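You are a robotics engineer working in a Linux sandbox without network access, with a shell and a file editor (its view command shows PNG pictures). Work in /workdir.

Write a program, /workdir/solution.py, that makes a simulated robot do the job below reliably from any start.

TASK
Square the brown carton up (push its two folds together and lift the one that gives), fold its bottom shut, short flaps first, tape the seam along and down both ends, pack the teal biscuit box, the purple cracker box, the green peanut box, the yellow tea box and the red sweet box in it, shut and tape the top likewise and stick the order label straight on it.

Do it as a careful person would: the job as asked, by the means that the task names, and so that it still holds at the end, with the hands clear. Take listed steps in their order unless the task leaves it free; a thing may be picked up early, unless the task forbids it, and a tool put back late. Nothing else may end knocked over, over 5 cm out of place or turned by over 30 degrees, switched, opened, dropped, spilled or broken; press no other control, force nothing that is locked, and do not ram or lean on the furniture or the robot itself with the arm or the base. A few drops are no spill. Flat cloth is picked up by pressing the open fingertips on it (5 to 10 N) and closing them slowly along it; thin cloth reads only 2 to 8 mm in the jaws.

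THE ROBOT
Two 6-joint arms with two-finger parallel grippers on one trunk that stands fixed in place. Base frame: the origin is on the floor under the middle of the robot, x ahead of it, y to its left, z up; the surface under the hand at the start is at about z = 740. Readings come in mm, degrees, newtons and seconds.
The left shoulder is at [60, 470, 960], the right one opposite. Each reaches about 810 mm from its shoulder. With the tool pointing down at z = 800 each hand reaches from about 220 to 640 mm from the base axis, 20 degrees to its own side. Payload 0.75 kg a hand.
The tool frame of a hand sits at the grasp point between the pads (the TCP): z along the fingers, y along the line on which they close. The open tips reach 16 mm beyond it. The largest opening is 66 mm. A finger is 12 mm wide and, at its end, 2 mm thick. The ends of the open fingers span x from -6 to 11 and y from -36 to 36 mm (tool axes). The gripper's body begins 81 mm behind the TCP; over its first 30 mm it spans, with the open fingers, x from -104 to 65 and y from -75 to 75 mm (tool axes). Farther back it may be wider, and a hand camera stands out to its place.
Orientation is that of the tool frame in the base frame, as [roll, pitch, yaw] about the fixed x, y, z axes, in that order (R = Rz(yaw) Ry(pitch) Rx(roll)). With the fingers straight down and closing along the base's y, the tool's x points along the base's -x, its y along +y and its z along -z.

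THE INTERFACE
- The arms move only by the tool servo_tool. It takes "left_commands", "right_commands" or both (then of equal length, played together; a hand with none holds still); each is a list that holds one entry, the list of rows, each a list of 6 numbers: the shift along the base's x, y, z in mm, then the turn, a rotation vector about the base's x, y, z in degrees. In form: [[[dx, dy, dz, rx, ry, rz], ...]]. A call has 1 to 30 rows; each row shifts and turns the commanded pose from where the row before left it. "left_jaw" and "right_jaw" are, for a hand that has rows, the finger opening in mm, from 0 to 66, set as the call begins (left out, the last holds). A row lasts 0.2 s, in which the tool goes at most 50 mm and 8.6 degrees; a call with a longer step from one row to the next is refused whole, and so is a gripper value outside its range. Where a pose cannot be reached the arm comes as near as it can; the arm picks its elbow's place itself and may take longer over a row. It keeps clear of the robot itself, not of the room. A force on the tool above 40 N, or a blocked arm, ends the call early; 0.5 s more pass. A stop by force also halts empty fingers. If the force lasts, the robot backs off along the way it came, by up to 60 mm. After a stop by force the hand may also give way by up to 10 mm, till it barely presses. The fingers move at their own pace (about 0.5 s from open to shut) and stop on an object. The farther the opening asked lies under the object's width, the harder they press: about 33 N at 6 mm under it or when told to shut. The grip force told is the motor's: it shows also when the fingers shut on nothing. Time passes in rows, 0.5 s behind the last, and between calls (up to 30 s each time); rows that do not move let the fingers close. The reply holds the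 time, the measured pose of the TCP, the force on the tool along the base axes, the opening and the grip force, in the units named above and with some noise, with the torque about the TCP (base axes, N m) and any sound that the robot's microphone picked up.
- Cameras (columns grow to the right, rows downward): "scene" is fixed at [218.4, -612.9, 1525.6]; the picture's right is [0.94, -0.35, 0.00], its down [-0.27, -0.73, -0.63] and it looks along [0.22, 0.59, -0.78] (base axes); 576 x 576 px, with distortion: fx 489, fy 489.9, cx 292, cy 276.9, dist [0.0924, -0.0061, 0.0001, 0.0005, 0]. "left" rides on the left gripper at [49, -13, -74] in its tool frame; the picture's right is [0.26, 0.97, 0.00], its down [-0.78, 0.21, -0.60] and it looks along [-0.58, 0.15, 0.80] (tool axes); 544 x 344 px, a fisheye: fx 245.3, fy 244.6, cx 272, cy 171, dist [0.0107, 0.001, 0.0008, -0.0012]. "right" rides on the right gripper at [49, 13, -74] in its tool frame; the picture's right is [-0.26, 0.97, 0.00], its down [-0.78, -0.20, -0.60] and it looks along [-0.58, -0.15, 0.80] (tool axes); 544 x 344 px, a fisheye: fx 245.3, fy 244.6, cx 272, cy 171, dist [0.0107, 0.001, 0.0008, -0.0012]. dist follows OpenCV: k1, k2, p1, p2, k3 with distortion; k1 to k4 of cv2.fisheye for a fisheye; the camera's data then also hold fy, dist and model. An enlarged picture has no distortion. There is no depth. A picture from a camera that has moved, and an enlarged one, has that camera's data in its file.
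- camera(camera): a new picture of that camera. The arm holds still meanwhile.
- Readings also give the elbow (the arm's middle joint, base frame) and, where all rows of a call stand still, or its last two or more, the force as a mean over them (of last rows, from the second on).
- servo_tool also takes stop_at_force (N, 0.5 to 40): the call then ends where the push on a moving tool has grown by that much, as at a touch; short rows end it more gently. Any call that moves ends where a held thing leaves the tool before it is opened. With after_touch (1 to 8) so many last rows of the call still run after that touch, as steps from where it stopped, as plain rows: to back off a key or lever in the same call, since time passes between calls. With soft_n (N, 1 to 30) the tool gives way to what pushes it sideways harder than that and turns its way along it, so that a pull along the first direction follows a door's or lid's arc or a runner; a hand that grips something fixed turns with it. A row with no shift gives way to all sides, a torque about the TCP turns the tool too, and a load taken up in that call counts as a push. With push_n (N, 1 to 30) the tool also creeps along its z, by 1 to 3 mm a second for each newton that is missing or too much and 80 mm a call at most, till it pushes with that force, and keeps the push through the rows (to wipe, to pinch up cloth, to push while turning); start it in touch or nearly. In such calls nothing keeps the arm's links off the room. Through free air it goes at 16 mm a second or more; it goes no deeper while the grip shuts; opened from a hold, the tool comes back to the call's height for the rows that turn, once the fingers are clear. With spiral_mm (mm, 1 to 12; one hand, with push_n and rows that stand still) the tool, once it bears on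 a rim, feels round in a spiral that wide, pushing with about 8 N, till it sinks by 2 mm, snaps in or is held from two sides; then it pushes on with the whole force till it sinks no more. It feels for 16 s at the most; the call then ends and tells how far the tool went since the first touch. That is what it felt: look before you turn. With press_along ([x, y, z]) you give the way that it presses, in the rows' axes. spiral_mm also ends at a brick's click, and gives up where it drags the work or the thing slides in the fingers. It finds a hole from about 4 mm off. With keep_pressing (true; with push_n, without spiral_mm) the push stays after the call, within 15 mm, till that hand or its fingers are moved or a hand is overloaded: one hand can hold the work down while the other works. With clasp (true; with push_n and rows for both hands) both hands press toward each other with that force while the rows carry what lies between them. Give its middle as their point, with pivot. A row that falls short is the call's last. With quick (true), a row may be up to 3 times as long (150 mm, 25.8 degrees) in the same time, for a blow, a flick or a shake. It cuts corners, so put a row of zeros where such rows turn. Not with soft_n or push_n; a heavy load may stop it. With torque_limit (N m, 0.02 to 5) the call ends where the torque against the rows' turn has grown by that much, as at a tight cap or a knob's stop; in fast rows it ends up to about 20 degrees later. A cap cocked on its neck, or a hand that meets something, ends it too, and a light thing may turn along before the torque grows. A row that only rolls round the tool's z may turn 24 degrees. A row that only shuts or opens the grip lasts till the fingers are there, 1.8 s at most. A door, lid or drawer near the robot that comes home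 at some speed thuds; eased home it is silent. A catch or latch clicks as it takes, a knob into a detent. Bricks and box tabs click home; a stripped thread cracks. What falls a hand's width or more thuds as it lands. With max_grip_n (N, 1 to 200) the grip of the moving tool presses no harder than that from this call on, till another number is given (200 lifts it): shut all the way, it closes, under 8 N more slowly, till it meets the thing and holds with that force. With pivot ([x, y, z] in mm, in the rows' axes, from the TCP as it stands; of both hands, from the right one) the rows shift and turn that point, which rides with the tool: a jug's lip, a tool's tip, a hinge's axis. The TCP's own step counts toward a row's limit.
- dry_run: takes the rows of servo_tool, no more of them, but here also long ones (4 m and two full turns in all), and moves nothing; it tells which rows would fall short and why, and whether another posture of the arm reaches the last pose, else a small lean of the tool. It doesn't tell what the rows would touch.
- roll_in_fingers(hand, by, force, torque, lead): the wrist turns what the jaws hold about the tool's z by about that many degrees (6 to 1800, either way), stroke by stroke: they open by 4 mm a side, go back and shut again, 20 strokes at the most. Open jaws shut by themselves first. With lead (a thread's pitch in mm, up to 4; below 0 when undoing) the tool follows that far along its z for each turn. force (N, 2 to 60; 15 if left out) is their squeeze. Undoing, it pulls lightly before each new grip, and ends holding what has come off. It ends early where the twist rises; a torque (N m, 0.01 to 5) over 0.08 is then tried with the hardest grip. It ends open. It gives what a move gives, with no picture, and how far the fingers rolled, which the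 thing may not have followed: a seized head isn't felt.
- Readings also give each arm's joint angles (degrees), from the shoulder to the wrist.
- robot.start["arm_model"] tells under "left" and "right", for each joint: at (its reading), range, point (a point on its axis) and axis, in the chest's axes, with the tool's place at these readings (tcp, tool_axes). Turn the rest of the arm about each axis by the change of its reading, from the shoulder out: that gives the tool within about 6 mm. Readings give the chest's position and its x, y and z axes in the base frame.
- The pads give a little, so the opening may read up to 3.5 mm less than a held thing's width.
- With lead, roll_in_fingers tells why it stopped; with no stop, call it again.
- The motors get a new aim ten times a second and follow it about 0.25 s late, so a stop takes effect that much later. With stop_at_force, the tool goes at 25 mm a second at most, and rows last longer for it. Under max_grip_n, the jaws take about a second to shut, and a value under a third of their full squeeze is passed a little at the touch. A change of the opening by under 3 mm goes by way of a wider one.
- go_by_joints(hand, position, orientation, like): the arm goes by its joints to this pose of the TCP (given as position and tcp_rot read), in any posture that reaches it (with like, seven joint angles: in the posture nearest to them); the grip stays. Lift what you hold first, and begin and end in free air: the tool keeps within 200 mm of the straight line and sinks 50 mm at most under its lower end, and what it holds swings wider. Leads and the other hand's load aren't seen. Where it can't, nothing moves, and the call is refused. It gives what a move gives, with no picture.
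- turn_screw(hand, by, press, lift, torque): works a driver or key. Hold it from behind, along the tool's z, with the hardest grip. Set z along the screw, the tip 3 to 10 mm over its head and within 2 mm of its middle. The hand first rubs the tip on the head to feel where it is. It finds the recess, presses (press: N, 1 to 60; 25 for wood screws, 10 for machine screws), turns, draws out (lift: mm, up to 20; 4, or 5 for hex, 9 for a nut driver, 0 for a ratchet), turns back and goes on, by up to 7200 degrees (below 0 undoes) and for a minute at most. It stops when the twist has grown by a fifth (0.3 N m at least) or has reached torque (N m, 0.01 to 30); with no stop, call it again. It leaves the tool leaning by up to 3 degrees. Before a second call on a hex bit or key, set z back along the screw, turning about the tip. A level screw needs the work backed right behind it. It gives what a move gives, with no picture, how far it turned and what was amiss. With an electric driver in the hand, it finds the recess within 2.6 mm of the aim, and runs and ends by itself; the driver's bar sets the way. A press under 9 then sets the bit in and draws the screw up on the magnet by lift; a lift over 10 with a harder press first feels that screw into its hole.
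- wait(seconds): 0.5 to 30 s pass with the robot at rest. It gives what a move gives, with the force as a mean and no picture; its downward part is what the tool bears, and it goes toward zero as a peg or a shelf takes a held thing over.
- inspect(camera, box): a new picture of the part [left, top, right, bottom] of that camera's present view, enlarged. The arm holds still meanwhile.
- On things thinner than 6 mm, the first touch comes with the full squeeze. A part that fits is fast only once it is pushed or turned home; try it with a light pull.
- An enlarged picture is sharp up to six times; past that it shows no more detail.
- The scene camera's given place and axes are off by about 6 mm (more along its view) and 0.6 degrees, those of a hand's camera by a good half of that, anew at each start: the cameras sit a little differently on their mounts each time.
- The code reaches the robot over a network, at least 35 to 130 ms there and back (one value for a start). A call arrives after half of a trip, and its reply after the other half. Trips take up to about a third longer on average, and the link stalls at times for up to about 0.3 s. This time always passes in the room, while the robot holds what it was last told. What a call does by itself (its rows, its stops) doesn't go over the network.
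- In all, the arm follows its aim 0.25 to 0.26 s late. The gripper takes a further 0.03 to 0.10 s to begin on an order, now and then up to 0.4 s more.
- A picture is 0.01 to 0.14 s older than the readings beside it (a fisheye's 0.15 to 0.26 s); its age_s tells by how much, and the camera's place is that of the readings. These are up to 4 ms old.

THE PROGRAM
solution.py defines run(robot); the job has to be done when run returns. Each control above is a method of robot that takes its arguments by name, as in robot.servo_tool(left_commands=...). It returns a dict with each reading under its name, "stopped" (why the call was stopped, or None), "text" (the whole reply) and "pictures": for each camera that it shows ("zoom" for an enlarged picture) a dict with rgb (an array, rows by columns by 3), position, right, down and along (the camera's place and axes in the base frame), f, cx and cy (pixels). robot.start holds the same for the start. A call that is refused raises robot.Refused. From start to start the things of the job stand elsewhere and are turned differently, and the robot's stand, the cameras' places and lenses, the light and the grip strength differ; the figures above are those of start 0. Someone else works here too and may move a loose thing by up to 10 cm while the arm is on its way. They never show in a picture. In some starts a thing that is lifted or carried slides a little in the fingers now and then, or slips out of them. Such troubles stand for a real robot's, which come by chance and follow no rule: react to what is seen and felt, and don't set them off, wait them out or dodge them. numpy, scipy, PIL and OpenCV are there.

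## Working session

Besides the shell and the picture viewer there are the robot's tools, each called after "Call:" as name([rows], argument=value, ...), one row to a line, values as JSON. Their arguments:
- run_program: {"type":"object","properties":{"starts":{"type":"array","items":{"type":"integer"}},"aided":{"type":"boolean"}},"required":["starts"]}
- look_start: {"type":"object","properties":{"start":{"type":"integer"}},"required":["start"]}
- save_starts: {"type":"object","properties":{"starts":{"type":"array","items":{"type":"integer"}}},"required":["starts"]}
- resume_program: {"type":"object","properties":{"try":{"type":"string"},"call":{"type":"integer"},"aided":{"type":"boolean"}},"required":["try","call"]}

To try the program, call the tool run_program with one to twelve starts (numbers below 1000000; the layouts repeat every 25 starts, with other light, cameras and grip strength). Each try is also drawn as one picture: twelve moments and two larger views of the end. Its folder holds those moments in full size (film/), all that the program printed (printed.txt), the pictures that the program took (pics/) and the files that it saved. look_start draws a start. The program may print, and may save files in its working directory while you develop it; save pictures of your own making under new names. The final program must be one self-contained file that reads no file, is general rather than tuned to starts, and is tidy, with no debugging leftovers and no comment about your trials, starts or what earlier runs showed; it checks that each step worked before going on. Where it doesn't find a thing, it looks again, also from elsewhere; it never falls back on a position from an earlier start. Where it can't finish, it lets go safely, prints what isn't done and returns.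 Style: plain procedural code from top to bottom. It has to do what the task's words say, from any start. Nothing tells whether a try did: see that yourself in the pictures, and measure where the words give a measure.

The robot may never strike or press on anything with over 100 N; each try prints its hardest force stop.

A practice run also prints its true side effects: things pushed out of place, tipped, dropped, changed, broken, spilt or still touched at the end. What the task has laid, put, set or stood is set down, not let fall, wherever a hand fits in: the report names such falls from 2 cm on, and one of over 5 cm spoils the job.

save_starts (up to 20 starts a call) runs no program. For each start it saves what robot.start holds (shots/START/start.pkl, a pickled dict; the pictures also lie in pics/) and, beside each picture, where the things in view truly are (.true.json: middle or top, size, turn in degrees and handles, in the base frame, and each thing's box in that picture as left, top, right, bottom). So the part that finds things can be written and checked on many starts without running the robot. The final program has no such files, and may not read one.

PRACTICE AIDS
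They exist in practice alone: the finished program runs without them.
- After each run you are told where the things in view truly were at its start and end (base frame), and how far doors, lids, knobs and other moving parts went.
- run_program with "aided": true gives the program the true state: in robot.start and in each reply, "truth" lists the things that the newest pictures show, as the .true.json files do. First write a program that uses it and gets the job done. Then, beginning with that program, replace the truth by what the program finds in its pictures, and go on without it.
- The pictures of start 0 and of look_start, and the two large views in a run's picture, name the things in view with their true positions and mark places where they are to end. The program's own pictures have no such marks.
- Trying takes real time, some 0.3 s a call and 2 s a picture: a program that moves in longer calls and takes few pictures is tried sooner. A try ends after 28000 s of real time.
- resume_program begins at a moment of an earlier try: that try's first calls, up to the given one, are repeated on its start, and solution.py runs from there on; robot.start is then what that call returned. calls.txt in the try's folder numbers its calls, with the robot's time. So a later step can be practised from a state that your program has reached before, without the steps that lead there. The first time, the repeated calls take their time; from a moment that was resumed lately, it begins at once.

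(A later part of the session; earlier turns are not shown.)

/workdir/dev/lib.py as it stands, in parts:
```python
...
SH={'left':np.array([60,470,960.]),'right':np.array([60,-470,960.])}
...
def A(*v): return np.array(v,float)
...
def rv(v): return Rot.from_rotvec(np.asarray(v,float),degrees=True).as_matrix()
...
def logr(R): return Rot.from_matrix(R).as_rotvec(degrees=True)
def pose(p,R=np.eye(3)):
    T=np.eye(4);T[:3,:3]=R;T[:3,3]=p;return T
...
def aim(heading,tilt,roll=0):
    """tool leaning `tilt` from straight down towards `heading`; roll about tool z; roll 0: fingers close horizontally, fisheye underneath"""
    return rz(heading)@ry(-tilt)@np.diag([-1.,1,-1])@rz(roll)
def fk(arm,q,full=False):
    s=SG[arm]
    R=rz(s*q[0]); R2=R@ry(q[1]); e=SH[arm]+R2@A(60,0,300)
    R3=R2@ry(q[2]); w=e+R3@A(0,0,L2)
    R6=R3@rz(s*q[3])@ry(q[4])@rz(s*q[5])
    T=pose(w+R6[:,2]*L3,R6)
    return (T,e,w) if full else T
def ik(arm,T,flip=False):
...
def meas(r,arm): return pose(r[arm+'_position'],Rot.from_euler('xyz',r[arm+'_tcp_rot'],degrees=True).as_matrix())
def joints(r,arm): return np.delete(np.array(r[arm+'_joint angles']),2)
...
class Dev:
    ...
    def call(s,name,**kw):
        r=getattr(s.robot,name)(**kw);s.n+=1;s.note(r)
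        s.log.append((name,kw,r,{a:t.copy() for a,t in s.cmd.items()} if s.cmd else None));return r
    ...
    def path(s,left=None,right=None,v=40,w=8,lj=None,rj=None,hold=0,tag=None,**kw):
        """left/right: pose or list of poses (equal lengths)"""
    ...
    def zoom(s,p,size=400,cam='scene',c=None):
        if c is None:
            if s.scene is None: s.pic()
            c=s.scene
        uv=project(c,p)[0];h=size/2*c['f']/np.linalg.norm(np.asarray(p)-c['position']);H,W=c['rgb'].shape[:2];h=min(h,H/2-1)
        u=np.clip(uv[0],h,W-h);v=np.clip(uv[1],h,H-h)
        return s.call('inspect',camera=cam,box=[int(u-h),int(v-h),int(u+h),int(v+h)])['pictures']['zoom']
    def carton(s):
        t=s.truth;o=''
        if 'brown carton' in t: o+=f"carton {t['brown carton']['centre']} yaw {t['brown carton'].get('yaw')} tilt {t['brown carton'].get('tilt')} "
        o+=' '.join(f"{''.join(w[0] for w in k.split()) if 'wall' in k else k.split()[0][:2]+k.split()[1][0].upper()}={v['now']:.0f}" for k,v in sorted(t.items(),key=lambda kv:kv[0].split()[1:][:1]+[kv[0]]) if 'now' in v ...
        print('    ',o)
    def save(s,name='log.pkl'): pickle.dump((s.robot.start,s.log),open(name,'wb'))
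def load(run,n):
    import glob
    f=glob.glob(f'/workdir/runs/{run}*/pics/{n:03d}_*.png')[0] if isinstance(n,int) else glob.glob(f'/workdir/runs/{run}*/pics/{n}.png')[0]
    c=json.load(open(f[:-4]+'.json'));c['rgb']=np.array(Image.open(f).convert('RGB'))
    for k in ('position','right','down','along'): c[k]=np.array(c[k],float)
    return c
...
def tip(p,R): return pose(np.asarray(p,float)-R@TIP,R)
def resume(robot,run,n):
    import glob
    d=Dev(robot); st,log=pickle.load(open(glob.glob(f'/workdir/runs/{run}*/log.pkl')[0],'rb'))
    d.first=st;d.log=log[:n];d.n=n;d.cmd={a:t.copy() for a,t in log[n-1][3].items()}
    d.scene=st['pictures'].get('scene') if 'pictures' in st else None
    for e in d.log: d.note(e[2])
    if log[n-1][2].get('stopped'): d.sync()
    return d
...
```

```bash
cd /workdir; cat >> dev/lib.py <<'E'
def jac(arm,q):
    """6x6: (m/rad ; rad/rad)"""
    T=fk(arm,q);J=np.zeros((6,6))
    for i in range(6):
        dq=q.copy();dq[i]+=1e-3;U=fk(arm,dq)
        J[:3,i]=(U[:3,3]-T[:3,3])/1000/np.radians(1e-3);J[3:,i]=logr(U[:3,:3]@T[:3,:3].T)/1e-3
    return J
def ik_near(arm,T,q0):
    c=[q for q in (ik(arm,T),ik(arm,T,True)) if q is not None]
    return min(c,key=lambda q:np.abs(q-q0).sum()) if c else None
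E
python3 - <<'E'
import sys;sys.path.insert(0,'dev')
from lib import *
np.set_printoptions(precision=2)
st,log=pickle.load(open('runs/007_start2/log.pkl','rb'))
for a in SH:
    D=[];Tq=[]
    for n,kw,r,cmd in log:
        if n!='servo_tool':continue
        q=joints(r,a);qm=ik_near(a,meas(r,a),q);qc=ik_near(a,cmd[a],q)
        tau=jac(a,q).T@np.r_[r[a+'_contact_force'],r[a+'_moment']]
        D.append(qm-qc);Tq.append(tau);print(a,qm-qc,tau)
    D=np.array(D);Tq=np.array(Tq)
    print([np.polyfit(np.radians(D[:,i]),Tq[:,i],1) for i in range(6)])
E
```

```text
left [-0.59 -0.35 -0.04  1.06  1.04 -1.21] [ 0.1  -0.1   1.79 -0.16  1.23 -0.04]
left [-0.65 -0.83  0.18  1.88  0.63 -2.02] [ 0.18 -1.65 -1.22  0.05 -0.1  -0.07]
left [-0.58 -0.58  0.64  2.37 -0.07 -2.34] [-0.49 -2.37 -1.79  0.03 -0.34 -0.04]
left [-0.53 -0.65  0.85  2.75 -0.28 -2.68] [ 0.09 -1.99 -1.67  0.07 -0.27 -0.08]
left [-0.49 -0.79  0.95  2.58 -0.16 -2.48] [-0.23 -1.94 -1.41  0.02 -0.21 -0.04]
left [-0.43 -1.15  1.    2.82 -0.12 -2.52] [-0.13 -2.85 -1.38  0.06  0.05 -0.03]
left [-0.3  -0.1   0.9   2.57 -0.57 -2.5 ] [ 0.38  0.56 -0.31  0.11 -0.36  0.05]
left [-0.44 -0.45  1.54  2.82 -0.56 -2.8 ] [ 0.22  0.76  2.29 -0.07  0.86  0.05]
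left [-0.53 -0.79  1.67  2.84 -0.73 -2.86] [-0.11  0.04  1.94 -0.1   0.75  0.05]
left [-0.46 -0.82  1.72  2.82 -0.75 -2.88] [ 0.57  0.02  2.37 -0.07  1.12 -0.01]
left [-0.54 -0.82  1.57  2.69 -0.61 -2.79] [ 0.03 -0.05  2.14 -0.13  0.93  0.  ]
left [-0.72 -0.9   1.52  2.35 -0.59 -2.45] [ 0.08 -0.4   2.19 -0.09  0.99  0.04]
left [-1.4  -0.95  1.65  2.39 -0.54 -2.74] [-1.63 -1.76  3.21 -0.43  1.56  0.04]
left [-1.63 -1.02  1.77  2.31 -0.63 -2.8 ] [-1.28 -1.56  3.47 -0.38  1.73  0.04]
left [-1.61 -0.98  1.69  2.2  -0.62 -2.59] [-2.03 -2.2   2.57 -0.4   1.33  0.08]
left [-1.6  -0.98  1.61  2.13 -0.54 -2.49] [-1.57 -1.58  2.89 -0.35  1.46  0.07]
left [-1.62 -0.96  1.57  2.06 -0.54 -2.35] [-1.28 -1.36  2.49 -0.33  1.24  0.04]
left [-1.72 -0.91  1.55  2.15 -0.55 -2.54] [-2.09 -1.96  2.19 -0.43  1.1   0.03]
left [-1.83 -0.87  1.52  2.1  -0.57 -2.41] [-2.14 -2.29  1.81 -0.34  0.95  0.11]
left [-2.14 -0.91  1.52  2.07 -0.54 -2.38] [-2.19 -1.87  2.44 -0.46  1.14  0.06]
[array([87.45,  0.84]), array([151.2 ,   0.86]), array([137.69,  -1.75]), array([10.32, -0.59]), array([-27.68,   0.58]), array([-2.66, -0.1 ])]
right [-0.83 -0.46 -0.27  1.52  1.76 -1.85] [ 0.47 -1.35 -0.62  0.12  0.2  -0.05]
right [-0.82 -1.    0.07  1.58  1.92 -1.85] [ 0.   -1.93 -1.63  0.04 -0.29 -0.08]
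right [-0.73 -0.69  0.06  1.66  1.77 -1.9 ] [ 0.1  -1.16 -0.44  0.03  0.18 -0.03]
right [-0.73 -0.76  0.18  1.85  1.69 -2.09] [ 0.07 -0.83 -0.18 -0.04  0.25 -0.05]
right [-0.66 -0.76  0.24  1.89  1.62 -2.07] [ 0.07 -1.7  -0.96  0.05  0.02 -0.04]
right [-0.69 -1.22  0.31  1.83  1.95 -1.99] [-0.05 -5.05 -0.48 -0.02  1.01 -0.04]
right [-0.63 -0.22  0.19  2.04  1.22 -2.36] [-0.09 -0.63 -1.23  0.17 -0.73  0.07]
right [-0.68 -0.47  0.65  1.84  1.48 -2.27] [-0.36  1.    1.91 -0.25  0.61  0.  ]
right [-0.79 -0.8   0.84  2.08  1.28 -2.45] [ 0.31  0.11  2.14 -0.01  1.05  0.07]
right [-0.82 -0.81  0.71  2.04  1.4  -2.42] [-0.49  0.3   2.6  -0.3   1.13  0.02]
right [-0.83 -0.81  0.92  2.17  1.16 -2.48] [ 0.11  0.88  3.48 -0.2   1.6   0.04]
right [-1.22 -0.99  1.18  2.13  1.16 -2.64] [-0.29  0.51  3.01 -0.33  1.35 -0.01]
right [-1.81 -0.97  1.22  1.94  1.28 -2.76] [-1.45 -1.47  3.23 -0.52  1.87  0.04]
right [-2.52 -0.25  1.22  1.76  1.16 -2.7 ] [-2.23  1.55  4.29 -0.79  1.67  0.06]
right [-2.51  0.63  0.87  1.62  1.37 -2.45] [-2.35  2.69  2.26 -0.7   0.24  0.07]
right [-2.56  0.98  1.05  1.76  1.28 -2.67] [-2.61  3.53  2.16 -0.79 -0.07  0.06]
right [-2.69  1.11  0.92  1.36  1.44 -2.24] [-3.    3.85  2.91 -0.99  0.3   0.07]
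right [-2.98  1.03  1.12  1.28  1.36 -2.06] [-3.46  3.63  3.03 -1.2   0.35  0.03]
right [-3.88  1.12  1.07  1.    1.32 -2.08] [-3.86  3.17  3.13 -1.32  0.61  0.09]
right [-4.92  0.72  1.08  0.67  1.59 -1.97] [-4.98  2.65  3.51 -1.67  1.04  0.08]
[array([73.91,  0.95]), array([140.09,   1.05]), array([218.68,  -1.  ]), array([60.14, -2.22]), array([-60.68,   2.17]), array([-5.32, -0.19])]
```

```bash
cd /workdir; python3 - <<'E'
import sys;sys.path.insert(0,'dev')
from lib import *
from scipy.optimize import least_squares
np.set_printoptions(precision=2)
for run,arms in (('007_start2',SH),('004_start2',['right'])):
  st,log=pickle.load(open(f'runs/{run}/log.pkl','rb'))
  for a in arms:
    E=[(joints(r,a),meas(r,a),cmd[a],np.r_[r[a+'_contact_force'],r[a+'_moment']]) for n,kw,r,cmd in log[:15 if run[2]=='4' else 99] if n=='servo_tool']
    def res(x,show=False):
        o=[]
        for q,M,C,F in E:
            qm=ik_near(a,M,q);C=pose(C[:3,3]+x[:3],C[:3,:3]@rv(x[3:6]));qc=ik_near(a,C,q)
            J=jac(a,q);tau=x[6:12]*np.radians(qm-qc)
            Fp=np.linalg.solve(J.T,tau)
            o.append((Fp-F)/A(1,1,1,.05,.05,.05))
            if show: print(Fp,F)
        return np.concatenate(o)
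    s=least_squares(res,np.r_[np.zeros(6),80,200,200,30,40,10.]);print(a,s.x,np.sqrt(np.mean(s.fun**2)))
    if a=='right' and run[2]=='7': res(s.x,True)
E
```

```text
left [-144.94    2.33   29.8   -72.31   52.68 -205.29   20.79   39.71   31.83    1.     -1.09   -0.01] 2.800802077843321
right [ -2.96  14.92   2.32  -1.11  -1.23  -1.57  23.27  23.    20.47  31.36  17.75 -15.14] 3.137624913392834
[-0.15 -2.52  1.89 -0.18  0.23  0.06] [-0.7   0.6   3.6  -0.12  0.15  0.08]
[-0.61 -2.97  2.57 -0.22  0.16  0.12] [ 1.9   0.9   4.   -0.13  0.16  0.12]
[-0.44 -2.76  2.18 -0.21  0.14  0.12] [-0.3  -0.1   3.2  -0.08  0.17  0.07]
[-0.73 -2.83  2.16 -0.1   0.09  0.07] [-0.4  -0.3   2.6  -0.12  0.18  0.09]
[-0.84 -2.85  2.1  -0.07  0.04  0.08] [ 0.5   0.3   4.1  -0.12  0.19  0.08]
[-0.99 -3.11  2.82 -0.13  0.11  0.13] [-5.3  -3.7  14.9  -0.21  0.14  0.06]
[-0.72 -2.47  1.3  -0.04 -0.03 -0.02] [ 2.    1.4  -0.3   0.1  -0.26 -0.13]
[-1.29 -2.92  1.87 -0.15 -0.1  -0.02] [-3.6  -3.2  -0.6   0.06 -0.2  -0.05]
[-2.08 -3.34  1.95  0.12 -0.27 -0.1 ] [-6.2  -3.    2.4   0.11 -0.17 -0.11]
[-1.84 -3.28  2.05  0.07 -0.2  -0.07] [-6.3  -5.4   2.4   0.1  -0.23 -0.07]
[-2.39 -3.57  1.82  0.27 -0.35 -0.11] [-8.4  -5.3   2.    0.11 -0.17 -0.08]
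[-2.75 -4.07  2.1   0.27 -0.43 -0.18] [-7.2  -5.7   2.4   0.06 -0.22 -0.04]
[-2.46 -4.39  2.33  0.1  -0.38 -0.21] [ -9.2  -10.1    8.7    0.05  -0.13  -0.07]
[-1.73 -4.67  1.61  0.09 -0.32 -0.19] [ -7.1  -10.6    1.2    0.09  -0.16  -0.1 ]
[-0.42 -4.08  0.87  0.   -0.03 -0.07] [ 0.   -6.   -5.    0.06 -0.16 -0.11]
[-0.56 -4.05  0.43  0.12 -0.05 -0.15] [ 1.8  -5.5  -7.7   0.08 -0.16 -0.1 ]
[-0.07 -4.11  0.43 -0.03  0.02 -0.04] [ 0.9  -7.2  -7.6   0.04 -0.1  -0.09]
[-0.42 -4.68  0.35  0.13 -0.06 -0.03] [ 0.8  -8.5  -7.    0.03 -0.18 -0.07]
[-0.15 -5.24  0.23  0.13 -0.07 -0.07] [ 0.4  -9.6  -5.6   0.01 -0.1  -0.11]
[-0.19 -6.25  0.64  0.17 -0.06 -0.07] [ -0.2  -12.8   -3.9    0.06  -0.03  -0.09]
right [  -5.59    1.15   -0.13    0.58   -0.47 -105.02  -22.31   99.17  -60.35    9.61   13.45    0.01] 2.7705666197072705
```

```bash
cd /workdir; cat >> dev/lib.py <<'E'
KJ=A(62,220,230,60,100,20)
def push(arm,T,F,M=(0,0,0)):
    """command that makes the tool at T press with force F (N) on the world"""
    q=ik(arm,T)
    dq=np.degrees(jac(arm,q).T@np.r_[F,M]/KJ)
    return fk(arm,q+dq)
E
cat > solution.py <<'E'
import sys;sys.path.insert(0,'/workdir/dev')
from lib import *
def run(robot):
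    d=resume(robot,'006',14)
    RL=aim(-60,20);RR=aim(70,15)
    for f,h in ((5,0),(10,0),(15,0),(20,0),(20,20),(25,20),(30,20),(34,20)):
        d.path(left=push('left',tip(A(436,161,742),RL),A(0,-f,0)),right=push('right',tip(A(436,-211,742+h),RR),A(0,f,0)),v=8,hold=1,tag=f'f{f}');d.carton()
        if d.r['stopped']: break
    d.zoom(A(434,-25,760),500);d.zoom(A(434,-210,760),150)
    d.save()
E
```

```text
(no output)
```

Call:
resume_program(try="006_start2", call=14, aided=true)

```text
start 2: the program ran to its end; ended at 26 s after 10 calls; force stops 0; side effects: none; picture: runs/008_start2/film.png
truly, at the start (base frame, mm): brown carton middle [434.0, 50.0, 742.0], turned -90.0 degrees; teal biscuit box middle [359.0, 225.0, 758.0], turned 2.0 degrees; brown carton inside top [384.0, 50.0, 818.0], turned -90.0 degrees; purple cracker box middle [319.0, 326.0, 760.0], turned 175.0 degrees; green peanut box middle [509.0, 253.0, 757.0], turned -135.0 degrees; yellow tea box middle [667.0, 123.0, 761.0], turned 96.0 degrees; red sweet box middle [606.0, 313.0, 753.0], turned -93.0 degrees; order label middle [649.0, -145.0, 815.0], turned -90.0 degrees; brown carton back bottom flap middle [340.0, -100.0, 751.0], turned to 0.0 degrees (shut 90.0, open 0.0); brown carton front bottom flap middle [340.0, 50.0, 742.0], turned to 0.0 degrees (shut 90.0, open 0.0); brown carton back wall middle [434.0, -100.0, 751.0], turned to 178.0 degrees (shut 90.0, open 0.0); brown carton left bottom flap middle [344.0, 85.0, 748.0], turned to 0.0 degrees (shut 90.0, open 0.0); brown carton left wall middle [434.0, 85.0, 748.0], turned to 2.0 degrees (shut 90.0, open 0.0); brown carton back top flap middle [528.0, -100.0, 751.0], turned to 0.0 degrees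 (shut 90.0, open 0.0); brown carton front top flap middle [528.0, 50.0, 742.0], turned to 0.0 degrees (shut 90.0, open 0.0); brown carton left top flap middle [524.0, 85.0, 748.0], turned to 0.0 degrees (shut 90.0, open 0.0)
truly, at the end (base frame, mm): brown carton middle [439.0, 101.0, 742.0], turned -93.0 degrees; teal biscuit box middle [358.0, 239.0, 758.0], turned -1.0 degrees; brown carton inside top [389.0, 104.0, 818.0], turned -93.0 degrees; purple cracker box middle [319.0, 326.0, 760.0], turned 175.0 degrees; green peanut box middle [510.0, 256.0, 757.0], turned -136.0 degrees; yellow tea box middle [667.0, 123.0, 761.0], turned 96.0 degrees; red sweet box middle [606.0, 313.0, 753.0], turned -93.0 degrees; order label middle [649.0, -145.0, 815.0], turned -90.0 degrees; brown carton front bottom flap middle [345.0, 106.0, 742.0], turned to 0.0 degrees (shut 90.0, open 0.0); brown carton left bottom flap middle [351.0, 141.0, 748.0], turned to 0.0 degrees (shut 90.0, open 0.0); brown carton right bottom flap middle [340.0, -79.0, 744.0], turned to -0.0 degrees (shut 90.0, open 0.0); brown carton right wall middle [430.0, -84.0, 744.0], turned to 2.0 degrees (shut 90.0, open 0.0); brown carton left wall middle [441.0, 136.0, 748.0], turned to 2.0 degrees (shut 90.0, open 0.0); brown carton back bottom flap middle [338.0, -44.0, 751.0], turned to 0.0 degrees (shut 90.0, open 0.0); brown carton back wall middle [431.0, -48.0, 751.0], turned to 178.0 degrees (shut 90.0, open 0.0); brown carton right top flap middle [520.0, -88.0, 744.0], turned to -0.0 degrees (shut 90.0, open 0.0)
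truly, parts that move: brown carton back bottom flap turns from 90 (shut) to 0 (open) degrees: 0 at the start, 0 to 0 on the way, 0 at the end; brown carton front bottom flap turns from 90 (shut) to 0 (open) degrees: 0 at the start, 0 to 0 on the way, 0 at the end; brown carton back wall turns from 90 (shut) to 0 (open) degrees: 178 at the start, 178 to 178 on the way, 178 at the end; brown carton left bottom flap turns from 90 (shut) to 0 (open) degrees: 0 at the start, 0 to 0 on the way, 0 at the end; brown carton left wall turns from 90 (shut) to 0 (open) degrees: 2 at the start, 2 to 2 on the way, 2 at the end; brown carton back top flap turns from 90 (shut) to 0 (open) degrees: 0 at the start, 0 to 0 on the way, 0 at the end; brown carton front top flap turns from 90 (shut) to 0 (open) degrees: 0 at the start, 0 to 0 on the way, 0 at the end; brown carton left top flap turns from 90 (shut) to 0 (open) degrees: 0 at the start, 0 to 0 on the way, 0 at the end
[15] f5 t=17.8 |L p[423.5 154.2 762. ] e[-4.   4.   1.1] er[-0.4  0.5 -0.1] F[-6.7  4.4  2. ] w0.0 |R p[ 424.8 -205.1  762.5] e[-4.9 -5.9  2. ] er[ 0.3  1.7 -0. ] F[-6.6 -4.6  1.9] w0.0
     carton [436.0, 64.0, 742.0] yaw -91.0 tilt 0 baB=0 frB=0 leB=0 frT=0 leT=0 bw=178 lw=2
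[16] f10 t=19.0 |L p[415.4 140.3 764.2] e[-4.7  3.4  0.3] er[-0.3  0.7 -0.2] F[-4.8  4.1  4. ] w0.0 |R p[ 417.8 -190.4  763.8] e[-5.7 -4.5  0.9] er[0.3 1.8 0.1] F[-3.2 -3.9  3.5] w0.0
     carton [438.0, 78.0, 742.0] yaw -93.0 tilt 0 baB=0 frB=0 leB=0 frT=0 leT=0 bw=178 lw=2
[17] f15 t=20.1 |L p[407.8 128.7 764.8] e[-4.4  4.9 -2.1] er[-0.3  0.7  0.1] F[-1.8  1.7  1.2] w0.0 |R p[ 412.8 -178.4  765.7] e[-4.  -5.6  0.3] er[ 0.1  1.6 -0. ] F[-5.2 -4.3  1.3] w0.0
     carton [439.0, 90.0, 742.0] yaw -93.0 tilt 0 baB=0 frB=0 leB=0 baT=0 frT=0 leT=0 bw=178 lw=2
[18] f20 t=21.3 |L p[399.3 116.  766.8] e[-4.5  5.1 -3.2] er[-0.1  0.7  0. ] F[-4.3  4.   0.5] w0.0 |R p[ 405.3 -166.6  766.7] e[-4.3 -6.8 -1.2] er[0.  1.8 0.1] F[-0.7 -2.6  1.6] w0.0
     carton [439.0, 101.0, 742.0] yaw -93.0 tilt 0 baB=0 frB=0 leB=0 baT=0 frT=0 leT=0 bw=178 lw=2
[19] f20 t=22.6 |L p[399.4 115.8 766.9] e[-4.4  4.9 -3.1] er[-0.1  0.7  0. ] F[-3.7  4.2 -0.8] w0.0 |R p[ 402.5 -165.6  777.3] e[ -6.5  -5.9 -10.4] er[-0.5  2.2  0.3] F[ 0.8 -0.4 -6.2] w0.0
     carton [439.0, 101.0, 742.0] yaw -93.0 tilt 0 baB=0 frB=0 leB=0 baT=0 frT=0 leT=0 bw=178 lw=2
[20] f25 t=23.8 |L p[389.6 103.2 768.6] e[-5.3  5.  -4.5] er[0.3 0.9 0.2] F[-1.9  2.8 -0.2] w0.0 |R p[ 394.5 -153.   780.4] e[-6.7 -6.  -9.8] er[-0.8  2.6  0.1] F[-0.6 -0.3 -6.9] w0.0
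     carton [439.0, 101.0, 742.0] yaw -93.0 tilt 0 baB=0 frB=0 leB=0 baT=0 frT=0 leT=0 bw=178 lw=2
[21] f30 t=25.0 |L p[380.3  90.  771.4] e[-5.3  4.3 -4.8] er[ 0.4  1.1 -0.3] F[-0.1  0.3 -2.1] w0.0 |R p[ 386.  -139.8  783.7] e[-6.9 -5.4 -9. ] er[-0.9  2.3  0.5] F[ 4.3  3.7 -6.2] w0.0
     carton [439.0, 101.0, 742.0] yaw -93.0 tilt 0 baB=0 frB=0 leB=0 baT=0 frT=0 leT=0 bw=178 lw=2
[22] f34 t=26.1 |L p[373.3  81.8 772.3] e[-4.5  5.9 -6.4] er[ 0.3  1.  -0.1] F[ 3.7 -3.9 -3.2] w0.0 |R p[ 378.8 -131.5  785.5] e[-7.2 -7.  -9.2] er[-0.9  2.5  0.4] F[ 2.2  3.3 -5.3] w0.0
     carton [439.0, 101.0, 742.0] yaw -93.0 tilt 0 baB=0 frB=0 leB=0 baT=0 frT=0 leT=0 bw=178 lw=2
```

```bash
cd /workdir; cat > solution.py <<'E'
import sys;sys.path.insert(0,'/workdir/dev')
from lib import *
def run(robot):
    d=resume(robot,'006',10)
    RL=aim(-60,12);RR=aim(70,10)
    d.path(left=push('left',tip(A(436,178,742),RL),A(0,0,-5)),right=push('right',tip(A(436,-226,742),RR),A(0,0,-5)),v=8,hold=1,tag='dn')
    d.path(left=push('left',tip(A(436,161,742),RL),A(0,0,-5)),right=push('right',tip(A(436,-211,742),RR),A(0,0,-5)),v=8,hold=1,tag='dn')
    for f,h in ((5,0),(10,0),(15,0),(20,0),(25,0),(25,20),(30,20),(34,20)):
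        d.path(left=push('left',tip(A(436,161,742),RL),A(0,-f,-6)),right=push('right',tip(A(436,-211,742+h),RR),A(0,f,-5 if h==0 else 0)),v=8,hold=1,tag=f'f{f}');d.carton()
        if d.r['stopped']: break
    d.zoom(A(434,-25,760),500);d.zoom(A(434,-210,760),150)
    d.save()
E
```

```text
(no output)
```

Call:
resume_program(try="006_start2", call=10, aided=true)

```text
start 2: the program ran to its end; ended at 19 s after 8 calls; force stops 0; side effects: order box is still touched; order box back is still touched; picture: runs/009_start2/film.png
truly, at the start (base frame, mm): brown carton middle [434.0, 50.0, 742.0], turned -90.0 degrees; teal biscuit box middle [359.0, 225.0, 758.0], turned 2.0 degrees; brown carton inside top [384.0, 50.0, 818.0], turned -90.0 degrees; purple cracker box middle [319.0, 326.0, 760.0], turned 175.0 degrees; green peanut box middle [509.0, 253.0, 757.0], turned -135.0 degrees; yellow tea box middle [667.0, 123.0, 761.0], turned 96.0 degrees; red sweet box middle [606.0, 313.0, 753.0], turned -93.0 degrees; order label middle [649.0, -145.0, 815.0], turned -90.0 degrees; brown carton back bottom flap middle [340.0, -100.0, 751.0], turned to 0.0 degrees (shut 90.0, open 0.0); brown carton front bottom flap middle [340.0, 50.0, 742.0], turned to 0.0 degrees (shut 90.0, open 0.0); brown carton back wall middle [434.0, -100.0, 751.0], turned to 178.0 degrees (shut 90.0, open 0.0); brown carton left bottom flap middle [344.0, 85.0, 748.0], turned to 0.0 degrees (shut 90.0, open 0.0); brown carton left wall middle [434.0, 85.0, 748.0], turned to 2.0 degrees (shut 90.0, open 0.0); brown carton back top flap middle [528.0, -100.0, 751.0], turned to 0.0 degrees (shut 90.0, open 0.0); brown carton front top flap middle [528.0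, 50.0, 742.0], turned to 0.0 degrees (shut 90.0, open 0.0); brown carton left top flap middle [524.0, 85.0, 748.0], turned to 0.0 degrees (shut 90.0, open 0.0)
truly, at the end (base frame, mm): brown carton middle [436.0, 57.0, 742.0], turned -91.0 degrees; teal biscuit box middle [356.0, 227.0, 758.0], turned 3.0 degrees; brown carton inside top [387.0, 59.0, 819.0], turned -91.0 degrees; purple cracker box middle [319.0, 326.0, 760.0], turned 175.0 degrees; green peanut box middle [509.0, 253.0, 757.0], turned -135.0 degrees; yellow tea box middle [667.0, 123.0, 761.0], turned 96.0 degrees; red sweet box middle [606.0, 313.0, 753.0], turned -93.0 degrees; order label middle [649.0, -145.0, 815.0], turned -90.0 degrees; brown carton left wall middle [437.0, 92.0, 748.0], turned to 2.0 degrees (shut 90.0, open 0.0); brown carton right wall middle [432.0, -128.0, 744.0], turned to 2.0 degrees (shut 90.0, open 0.0); brown carton back wall middle [433.0, -93.0, 751.0], turned to 178.0 degrees (shut 90.0, open 0.0); brown carton right bottom flap middle [342.0, -125.0, 744.0], turned to -0.0 degrees (shut 90.0, open 0.0); brown carton left bottom flap middle [347.0, 95.0, 748.0], turned to 0.0 degrees (shut 90.0, open 0.0); brown carton left top flap middle [527.0, 90.0, 748.0], turned to 0.0 degrees (shut 90.0, open 0.0); red tape gun middle [473.0, -316.0, 769.0], turned 2.0 degrees; brown carton back bottom flap middle [339.0, -90.0, 751.0], turned to 0.0 degrees (shut 90.0, open 0.0)
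truly, parts that move: brown carton back bottom flap turns from 90 (shut) to 0 (open) degrees: 0 at the start, 0 to 0 on the way, 0 at the end; brown carton front bottom flap turns from 90 (shut) to 0 (open) degrees: 0 at the start, 0 to 0 on the way, 0 at the end; brown carton back wall turns from 90 (shut) to 0 (open) degrees: 178 at the start, 178 to 178 on the way, 178 at the end; brown carton left bottom flap turns from 90 (shut) to 0 (open) degrees: 0 at the start, 0 to 0 on the way, 0 at the end; brown carton left wall turns from 90 (shut) to 0 (open) degrees: 2 at the start, 2 to 2 on the way, 2 at the end; brown carton back top flap turns from 90 (shut) to 0 (open) degrees: 0 at the start, 0 to 0 on the way, 0 at the end; brown carton front top flap turns from 90 (shut) to 0 (open) degrees: 0 at the start, 0 to 0 on the way, 0 at the end; brown carton left top flap turns from 90 (shut) to 0 (open) degrees: 0 at the start, 0 to 0 on the way, 0 at the end
[11] dn t=12.4 |L p[427.9 184.5 753.8] e[-3.8  2.9  2.1] er[-0.9  0.   0.1] F[-8.3  5.4  4.7] w0.0 |R p[ 428.  -231.9  758.6] e[-4.1 -3.3  6.1] er[0.9 1.1 0.1] F[-6.8 -4.1  3.7] w0.0
[12] dn t=13.7 |L p[433.5 176.9 753.8] e[ 1.8 12.1  2.4] er[-0.4  0.6  0.7] F[-7.7  9.5 10.4] w0.0 |R p[ 431.2 -227.7  758. ] e[ -0.9 -13.9   5.7] er[ 0.   1.6 -1.1] F[-10.9 -12.7  14.7] w0.0
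[13] f5 t=14.9 |L p[433.4 174.6 753.6] e[ 9.4 23.3  0.6] er[0.2 0.5 2.3] F[-3.3 11.3  7. ] w0.0 |R p[ 426.7 -211.1  758.2] e[  0.2 -11.1   3.5] er[ 0.   1.3 -0.7] F[-2.9 -6.   6.4] w0.0
     carton [435.0, 58.0, 742.0] yaw -91.0 tilt 0 baB=0 frB=0 leB=0 frT=0 leT=0 bw=178 lw=2
[14] f10 t=16.3 |L p[433.9 174.1 753.7] e[17.3 36.8 -2.2] er[0.8 0.8 3.7] F[-7.1 20.2  6.7] w0.0 |R p[ 426.5 -211.5  758.3] e[  6.1 -25.2   1.2] er[-0.6  1.9 -1.9] F[ -8.6 -14.7   5.6] w0.0
     carton [436.0, 57.0, 742.0] yaw -91.0 tilt 0 baB=0 frB=0 leB=0 frT=0 leT=0 bw=178 lw=2
[15] f15 t=17.6 |L p[434.4 174.1 753.5] e[25.8 50.6 -5.5] er[1.7 1.2 5.2] F[-2.1 21.8  4.1] w0.0 |R p[ 426.7 -211.6  758.2] e[ 12.9 -38.8  -1.4] er[-1.2  2.2 -3. ] F[ -3.8 -18.8   6.8] w0.0
     carton [436.0, 57.0, 742.0] yaw -91.0 tilt 0 baB=0 frB=0 leB=0 frT=0 leT=0 bw=178 lw=2
[16] f20 t=19.0 |L p[434.8 174.1 753.8] e[34.7 64.2 -8.3] er[2.3 1.7 6.9] F[-3.6  2.5  1.1] w0.0 |R p[ 426.8 -211.7  758.4] e[ 20.1 -52.3  -3.7] er[-1.9  2.5 -4.5] F[-0.3 -0.4  0. ] w0.0 STOP stopped in row 4 (left hand): the arm was blocked (hand on something outside); the commanded pose is now the measured one >>stops so far: 1 >>stopped in row 4 (left hand): the arm was blocked (hand on something outside); the commanded pose is now the measured one
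     carton [436.0, 57.0, 742.0] yaw -91.0 tilt 0 baB=0 frB=0 leB=0 frT=0 leT=0 bw=178 lw=2
```

```bash
cd /workdir
cat > solution.py <<'E'
import sys;sys.path.insert(0,'/workdir/dev')
from lib import *
def run(robot):
    d=resume(robot,'009',15)
    RL=aim(-60,12);RR=aim(70,10)
    for f,h in ((15,15),(15,25),(15,40),(17,40),(17,60)):
        d.path(left=push('left',tip(A(436,161,742),RL),A(0,-15,-10)),right=push('right',tip(A(436,-211,742+h),RR),A(0,f,0)),v=8,hold=1,tag=f'f{f}');d.carton()
        if d.r['stopped']: break
    d.zoom(A(434,-25,760),500);d.zoom(A(434,-210,780),150)
    d.save()
E
```

```text
(no output)
```

Call:
resume_program(try="009_start2", call=15, aided=true)

```text
start 2: the program ran to its end; ended at 24 s after 7 calls; force stops 0; side effects: order box back is still touched; order box left is still touched; picture: runs/010_start2/film.png
truly, at the start (base frame, mm): brown carton middle [434.0, 50.0, 742.0], turned -90.0 degrees; teal biscuit box middle [359.0, 225.0, 758.0], turned 2.0 degrees; brown carton inside top [384.0, 50.0, 818.0], turned -90.0 degrees; purple cracker box middle [319.0, 326.0, 760.0], turned 175.0 degrees; green peanut box middle [509.0, 253.0, 757.0], turned -135.0 degrees; yellow tea box middle [667.0, 123.0, 761.0], turned 96.0 degrees; red sweet box middle [606.0, 313.0, 753.0], turned -93.0 degrees; order label middle [649.0, -145.0, 815.0], turned -90.0 degrees; brown carton back bottom flap middle [340.0, -100.0, 751.0], turned to 0.0 degrees (shut 90.0, open 0.0); brown carton front bottom flap middle [340.0, 50.0, 742.0], turned to 0.0 degrees (shut 90.0, open 0.0); brown carton back wall middle [434.0, -100.0, 751.0], turned to 178.0 degrees (shut 90.0, open 0.0); brown carton left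 bottom flap middle [344.0, 85.0, 748.0], turned to 0.0 degrees (shut 90.0, open 0.0); brown carton left wall middle [434.0, 85.0, 748.0], turned to 2.0 degrees (shut 90.0, open 0.0); brown carton back top flap middle [528.0, -100.0, 751.0], turned to 0.0 degrees (shut 90.0, open 0.0); brown carton front top flap middle [528.0, 50.0, 742.0], turned to 0.0 degrees (shut 90.0, open 0.0); brown carton left top flap middle [524.0, 85.0, 748.0], turned to 0.0 degrees (shut 90.0, open 0.0)
truly, at the end (base frame, mm): brown carton middle [436.0, 53.0, 742.0], turned -92.0 degrees; teal biscuit box middle [356.0, 227.0, 758.0], turned 3.0 degrees; brown carton inside top [386.0, 54.0, 819.0], turned -92.0 degrees; purple cracker box middle [319.0, 326.0, 760.0], turned 175.0 degrees; green peanut box middle [509.0, 253.0, 757.0], turned -135.0 degrees; yellow tea box middle [667.0, 123.0, 761.0], turned 96.0 degrees; red sweet box middle [606.0, 313.0, 753.0], turned -93.0 degrees; order label middle [649.0, -145.0, 815.0], turned -90.0 degrees; brown carton left wall middle [437.0, 95.0, 776.0], turned to 24.3 degrees (shut 90.0, open 0.0); brown carton right wall middle [431.0, -126.0, 773.0], turned to 24.3 degrees (shut 90.0, open 0.0); brown carton left bottom flap middle [347.0, 98.0, 776.0], turned to 0.0 degrees (shut 90.0, open 0.0); brown carton back wall middle [432.0, -84.0, 807.0], turned to 155.7 degrees (shut 90.0, open 0.0); brown carton left top flap middle [527.0, 93.0, 776.0], turned to 0.0 degrees (shut 90.0, open 0.0); brown carton right bottom flap middle [341.0, -124.0, 773.0], turned to -0.0 degrees (shut 90.0, open 0.0); red tape gun middle [473.0, -316.0, 769.0], turned 2.0 degrees; brown carton back bottom flap middle [338.0, -81.0, 807.0], turned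 to 0.0 degrees (shut 90.0, open 0.0)
truly, parts that move: brown carton back bottom flap turns from 90 (shut) to 0 (open) degrees: 0 at the start, 0 to 0 on the way, 0 at the end; brown carton front bottom flap turns from 90 (shut) to 0 (open) degrees: 0 at the start, 0 to 0 on the way, 0 at the end; brown carton back wall turns from 90 (shut) to 0 (open) degrees: 178 at the start, 155.7 to 178 on the way, 155.7 at the end; brown carton left bottom flap turns from 90 (shut) to 0 (open) degrees: 0 at the start, 0 to 0 on the way, 0 at the end; brown carton left wall turns from 90 (shut) to 0 (open) degrees: 2 at the start, 2 to 24.3 on the way, 24.3 at the end; brown carton back top flap turns from 90 (shut) to 0 (open) degrees: 0 at the start, 0 to 0 on the way, 0 at the end; brown carton front top flap turns from 90 (shut) to 0 (open) degrees: 0 at the start, 0 to 0 on the way, 0 at the end; brown carton left top flap turns from 90 (shut) to 0 (open) degrees: 0 at the start, 0 to 0 on the way, 0 at the end
[16] f15 t=19.0 |L p[435.1 172.2 753.3] e[29.4 46.1 -0.2] er[0.6 0.3 5.2] F[ 1.7 18.6  9.1] w0.0 |R p[ 423.6 -213.4  760.7] e[  6.9 -43.4 -19.8] er[-2.4  4.  -3.2] F[  0.2 -17.4  -7.4] w0.0
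     carton [436.0, 55.0, 742.0] yaw -92.0 tilt 0 baB=0 leB=0 riB=-0 leT=0 bw=177 lw=3 rw=3
[17] f15 t=20.1 |L p[435.1 172.  753.3] e[29.4 45.9 -0.2] er[0.6 0.3 5.2] F[-2.4 21.   6.5] w0.0 |R p[ 424.7 -212.4  772.2] e[  8.3 -42.4 -18.2] er[-2.2  3.7 -3.3] F[  1.1 -15.7  -6.9] w0.0
     carton [436.0, 55.0, 742.0] yaw -92.0 tilt 0 baB=0 leB=0 riB=-0 leT=0 bw=173 lw=7 rw=7
[18] f15 t=21.4 |L p[434.4 170.8 753.4] e[28.7 44.7 -0.1] er[0.6 0.4 5.1] F[-5.8 22.8  8.2] w0.0 |R p[ 425.2 -210.7  789.5] e[  9.2 -40.8 -15.8] er[-2.1  3.3 -3.3] F[ -0.1 -16.1  -5.6] w0.0
     carton [436.0, 53.0, 742.0] yaw -92.0 tilt 0 baB=0 leB=0 riB=-0 leT=0 bw=166 lw=14 rw=14
[19] f17 t=22.4 |L p[434.4 170.7 753.4] e[28.7 44.6 -0.1] er[0.6 0.4 5.1] F[-4.7 22.1  8.1] w0.0 |R p[ 425.4 -210.3  790.8] e[ 12.4 -45.8 -15.4] er[-2.4  3.5 -3.6] F[ -2.4 -17.3  -4.5] w0.0
     carton [436.0, 53.0, 742.0] yaw -92.0 tilt 0 baB=0 leB=0 riB=-0 leT=0 bw=166 lw=14 rw=14
[20] f17 t=23.8 |L p[434.4 170.6 753.4] e[28.7 44.5 -0.1] er[0.6 0.4 5.1] F[-3.6 23.3  8.7] w0.0 |R p[ 425.9 -202.5  814.8] e[ 13.7 -38.  -11.1] er[-2.   2.8 -3.3] F[  0.8 -15.2  -2.6] w0.0
     carton [436.0, 53.0, 742.0] yaw -92.0 tilt 0 baB=0 leB=0 riB=-0 leT=0 bw=156 lw=24 rw=24
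```

```bash
cd /workdir
cat > solution.py <<'E'
import sys;sys.path.insert(0,'/workdir/dev')
from lib import *
def run(robot):
    d=resume(robot,'010',20)
    RL=aim(-60,12);RR=aim(70,10)
    def arc(th,r=146): t=np.radians(th);return A(432,-57-r*np.cos(t),742+r*np.sin(t))
    for th,f in ((28,10),(35,6),(45,4)):
        d.path(left=push('left',tip(A(436,163,742),RL),A(0,-f,-6)),right=push('right',tip(arc(th),aim(70,10+(th-24)*0.6)),A(0,f,0)),v=8,hold=1,tag=f'th{th}');d.carton()
    d.zoom(A(434,-25,800),500)
    d.path(left=tip(A(420,230,860),RL),tag='away');d.carton()
    for th in (55,65,75,85,95,105,115):
        d.path(right=push('right',tip(arc(th,140),aim(70,min(50,10+(th-24)*0.6))),A(0,1,0)),v=8,hold=1,tag=f'th{th}');d.carton()
        if th in (75,115): d.zoom(A(434,-25,800),500)
    for th in (100,85,70,50):
        d.path(right=tip(arc(th,140),aim(70,50)),v=12,hold=1,tag=f'back{th}');d.carton()
    d.path(right=tip(A(400,-280,900),aim(70,50)),hold=1,tag=f'back');d.carton()
    d.call('wait',seconds=5);d.zoom(A(434,-25,800),500);d.carton()
    d.save()
E
```

```text
(no output)
```

Call:
resume_program(try="010_start2", call=20, aided=true)

```text
start 2: the program ran to its end; ended at 53 s after 21 calls; force stops 0; side effects: none; picture: runs/011_start2/film.png
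truly, at the start (base frame, mm): brown carton middle [434.0, 50.0, 742.0], turned -90.0 degrees; teal biscuit box middle [359.0, 225.0, 758.0], turned 2.0 degrees; brown carton inside top [384.0, 50.0, 818.0], turned -90.0 degrees; purple cracker box middle [319.0, 326.0, 760.0], turned 175.0 degrees; green peanut box middle [509.0, 253.0, 757.0], turned -135.0 degrees; yellow tea box middle [667.0, 123.0, 761.0], turned 96.0 degrees; red sweet box middle [606.0, 313.0, 753.0], turned -93.0 degrees; order label middle [649.0, -145.0, 815.0], turned -90.0 degrees; brown carton back bottom flap middle [340.0, -100.0, 751.0], turned to 0.0 degrees (shut 90.0, open 0.0); brown carton front bottom flap middle [340.0, 50.0, 742.0], turned to 0.0 degrees (shut 90.0, open 0.0); brown carton back wall middle [434.0, -100.0, 751.0], turned to 178.0 degrees (shut 90.0, open 0.0); brown carton left bottom flap middle [344.0, 85.0, 748.0], turned to 0.0 degrees (shut 90.0, open 0.0); brown carton left wall middle [434.0, 85.0, 748.0], turned to 2.0 degrees (shut 90.0, open 0.0); brown carton back top flap middle [528.0, -100.0, 751.0], turned to 0.0 degrees (shut 90.0, open 0.0); brown carton front top flap middle [528.0, 50.0, 742.0], turned to 0.0 degrees (shut 90.0, open 0.0); brown carton left top flap middle [524.0, 85.0, 748.0], turned to 0.0 degrees (shut 90.0, open 0.0)
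truly, at the end (base frame, mm): brown carton middle [422.0, 107.0, 761.0], turned -90.0 degrees; teal biscuit box middle [356.0, 227.0, 758.0], turned 3.0 degrees; brown carton inside top [373.0, 93.0, 837.0], turned -90.0 degrees; purple cracker box middle [319.0, 326.0, 760.0], turned 175.0 degrees; green peanut box middle [509.0, 253.0, 757.0], turned -135.0 degrees; yellow tea box middle [667.0, 123.0, 761.0], turned 96.0 degrees; red sweet box middle [606.0, 313.0, 753.0], turned -93.0 degrees; order label middle [649.0, -145.0, 815.0], turned -90.0 degrees; brown carton left wall middle [423.0, 140.0, 786.0], turned to 11.4 degrees (shut 90.0, open 0.0); brown carton left bottom flap middle [333.0, 140.0, 786.0], turned to 0.1 degrees (shut 90.0, open 0.0); brown carton left top flap middle [513.0, 139.0, 786.0], turned to 0.1 degrees (shut 90.0, open 0.0); red tape gun middle [473.0, -316.0, 769.0], turned 2.0 degrees; brown carton front bottom flap middle [329.0, 107.0, 761.0], turned to 0.2 degrees (shut 90.0, open 0.0); brown carton front top flap middle [516.0, 106.0, 761.0], turned to 0.2 degrees (shut 90.0, open 0.0); brown carton right wall middle [422.0, -77.0, 743.0], turned to 11.4 degrees (shut 90.0, open 0.0); brown carton right bottom flap middle [332.0, -77.0, 744.0], turned to 0.6 degrees (shut 90.0, open 0.0)
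truly, parts that move: brown carton back bottom flap turns from 90 (shut) to 0 (open) degrees: 0 at the start, 0 to 0 on the way, 0 at the end; brown carton front bottom flap turns from 90 (shut) to 0 (open) degrees: 0 at the start, 0 to 0.2 on the way, 0.2 at the end; brown carton back wall turns from 90 (shut) to 0 (open) degrees: 178 at the start, 133.6 to 178 on the way, 168.6 at the end; brown carton left bottom flap turns from 90 (shut) to 0 (open) degrees: 0 at the start, 0 to 0.1 on the way, 0.1 at the end; brown carton left wall turns from 90 (shut) to 0 (open) degrees: 2 at the start, 2 to 46.4 on the way, 11.4 at the end; brown carton back top flap turns from 90 (shut) to 0 (open) degrees: 0 at the start, 0 to 0.1 on the way, 0.1 at the end; brown carton front top flap turns from 90 (shut) to 0 (open) degrees: 0 at the start, 0 to 0.2 on the way, 0.2 at the end; brown carton left top flap turns from 90 (shut) to 0 (open) degrees: 0 at the start, 0 to 0.1 on the way, 0.1 at the end
 -142.6  866.2] e[-3.6 -2.7 -6.2] er[-0.3  2.2  0.7] F[ 9.1  6.3 -3.1] w0.0
     carton [422.0, 107.0, 761.0] yaw -90.0 tilt 10 baB=0 leB=0 riB=1 baT=0 leT=0 bw=169 lw=11 rw=11
[27] th65 t=31.8 |R p[ 425.  -124.5  875.9] e[-2.8 -4.2 -8.1] er[-0.7  2.   0.5] F[ 7.9  5.2 -3.6] w0.0
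     carton [422.0, 107.0, 761.0] yaw -90.0 tilt 10 baB=0 leB=0 riB=1 baT=0 leT=0 bw=169 lw=11 rw=11
[28] th75 t=33.2 |R p[ 425.3 -103.   886.1] e[-1.8 -4.2 -5.4] er[-0.1  1.5  0.9] F[ 5.2  3.7 -1.5] w0.0
     carton [422.0, 107.0, 761.0] yaw -90.0 tilt 10 baB=0 leB=0 riB=1 baT=0 leT=0 bw=169 lw=11 rw=11
[30] th85 t=34.6 |R p[424.1 -78.1 898.9] e[-2.3 -2.   4.2] er[0.4 0.8 1.1] F[ 0.7 -0.5  3.3] w0.0
     carton [422.0, 107.0, 761.0] yaw -90.0 tilt 10 baB=0 leB=0 riB=1 baT=0 leT=0 bw=169 lw=11 rw=11
[31] th95 t=35.9 |R p[421.7 -56.8 894. ] e[-4.3 -4.5 -0.2] er[-0.3  1.2  0.9] F[-5.1 -6.3  2.3] w0.0
     carton [422.0, 107.0, 761.0] yaw -90.0 tilt 10 baB=0 leB=0 riB=1 baT=0 leT=0 bw=169 lw=11 rw=11
[32] th105 t=37.5 |R p[422.3 -33.  888.6] e[-3.5 -4.7 -1.3] er[0.1 1.  0.9] F[-6.4 -6.4  2.6] w0.0
     carton [422.0, 107.0, 761.0] yaw -90.0 tilt 10 baB=0 leB=0 riB=1 baT=0 leT=0 bw=169 lw=11 rw=11
[33] th115 t=39.1 |R p[422.9  -9.8 881.2] e[-2.8 -4.4 -0.4] er[-0.   1.   0.9] F[-6.6 -7.4  2.9] w0.0
     carton [422.0, 107.0, 761.0] yaw -90.0 tilt 10 baB=0 leB=0 riB=1 baT=0 leT=0 bw=169 lw=11 rw=11
[35] back100 t=40.7 |R p[426.2 -44.4 882.2] e[-2.2 -1.7 -9.9] er[-0.4  1.4  1.2] F[ 8.7  6.  -5.7] w0.0
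     carton [422.0, 107.0, 761.0] yaw -90.0 tilt 10 baB=0 leB=0 riB=1 baT=0 leT=0 bw=169 lw=11 rw=11
[36] back85 t=42.2 |R p[426.9 -81.5 884. ] e[-1.5 -2.3 -9.7] er[-0.4  1.8  0.9] F[ 7.9  5.6 -5.7] w0.0
     carton [422.0, 107.0, 761.0] yaw -90.0 tilt 10 baB=0 leB=0 riB=1 baT=0 leT=0 bw=169 lw=11 rw=11
[37] back70 t=43.8 |R p[ 425.9 -118.1  877.1] e[-2.5 -3.2 -8.7] er[-0.3  1.8  0.9] F[ 8.7  6.6 -3.9] w0.0
     carton [422.0, 107.0, 761.0] yaw -90.0 tilt 10 baB=0 leB=0 riB=1 baT=0 leT=0 bw=169 lw=11 rw=11
[38] back50 t=45.6 |R p[ 427.9 -157.9  860.8] e[-0.5 -0.9 -0.6] er[0.2 1.2 0.9] F[ 3.7  2.6 -0.5] w0.0
     carton [422.0, 107.0, 761.0] yaw -90.0 tilt 10 baB=0 leB=0 riB=1 baT=0 leT=0 bw=169 lw=11 rw=11
[39] back t=47.1 |R p[ 397.  -291.   910.3] e[ 0.6 -1.  -1.9] er[0.6 1.2 0.9] F[ 7.2  1.1 -4.3] w0.0
     carton [422.0, 107.0, 761.0] yaw -90.0 tilt 10 frB=0 leB=0 riB=1 frT=0 leT=0 lw=11 rw=11
     carton [422.0, 107.0, 761.0] yaw -90.0 tilt 10 frB=0 leB=0 riB=1 frT=0 leT=0 lw=11 rw=11
```

```bash
cd /workdir
cat > solution.py <<'E'
import sys;sys.path.insert(0,'/workdir/dev')
from lib import *
def run(robot):
    d=resume(robot,'010',20)
    def C(th,yA,r=146): t=np.radians(th);return A(432,yA-220-r*np.cos(t),742+r*np.sin(t))
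    for th,f,yA,tl,tr in ((28,10,163,12,12),(35,6,160,15,16),(45,3,135,25,22),(55,2,112,33,30),(65,1,90,40,35),(75,1,70,45,40),(85,0,50,45,45)):
        r=146-(th-28)*0.2
        d.path(left=push('left',tip(A(436,yA,743),aim(-60,tl)),A(0,-f,-6 if f>5 else 0)),right=push('right',tip(C(th,yA,r),aim(70,tr)),A(0,f,0)),v=8,hold=1,tag=f'th{th}');d.carton()
    d.zoom(A(434,-25,800),500);d.carton()
    d.save()
    for th,yl in ((95,70),(105,100),(115,130),(125,150),(135,170)):
        d.path(left=tip(A(436,yl,750+(yl-50)*0.4),aim(-60,45)),right=tip(C(th,50,130-(th-85)*0.3),aim(70,45)),v=8,hold=1,tag=f'th{th}');d.carton()
    d.zoom(A(434,-25,800),500);d.carton()
    d.path(left=tip(A(400,280,900),aim(-60,45)),right=[tip(C(th,50,120),aim(70,45)) for th in (120,100,80)]+[tip(A(400,-280,900),aim(70,45))],v=12,hold=1,tag=f'back');d.carton()
    d.call('wait',seconds=5);d.zoom(A(434,-25,800),500);d.carton()
    d.save()
E
```

```text
(no output)
```

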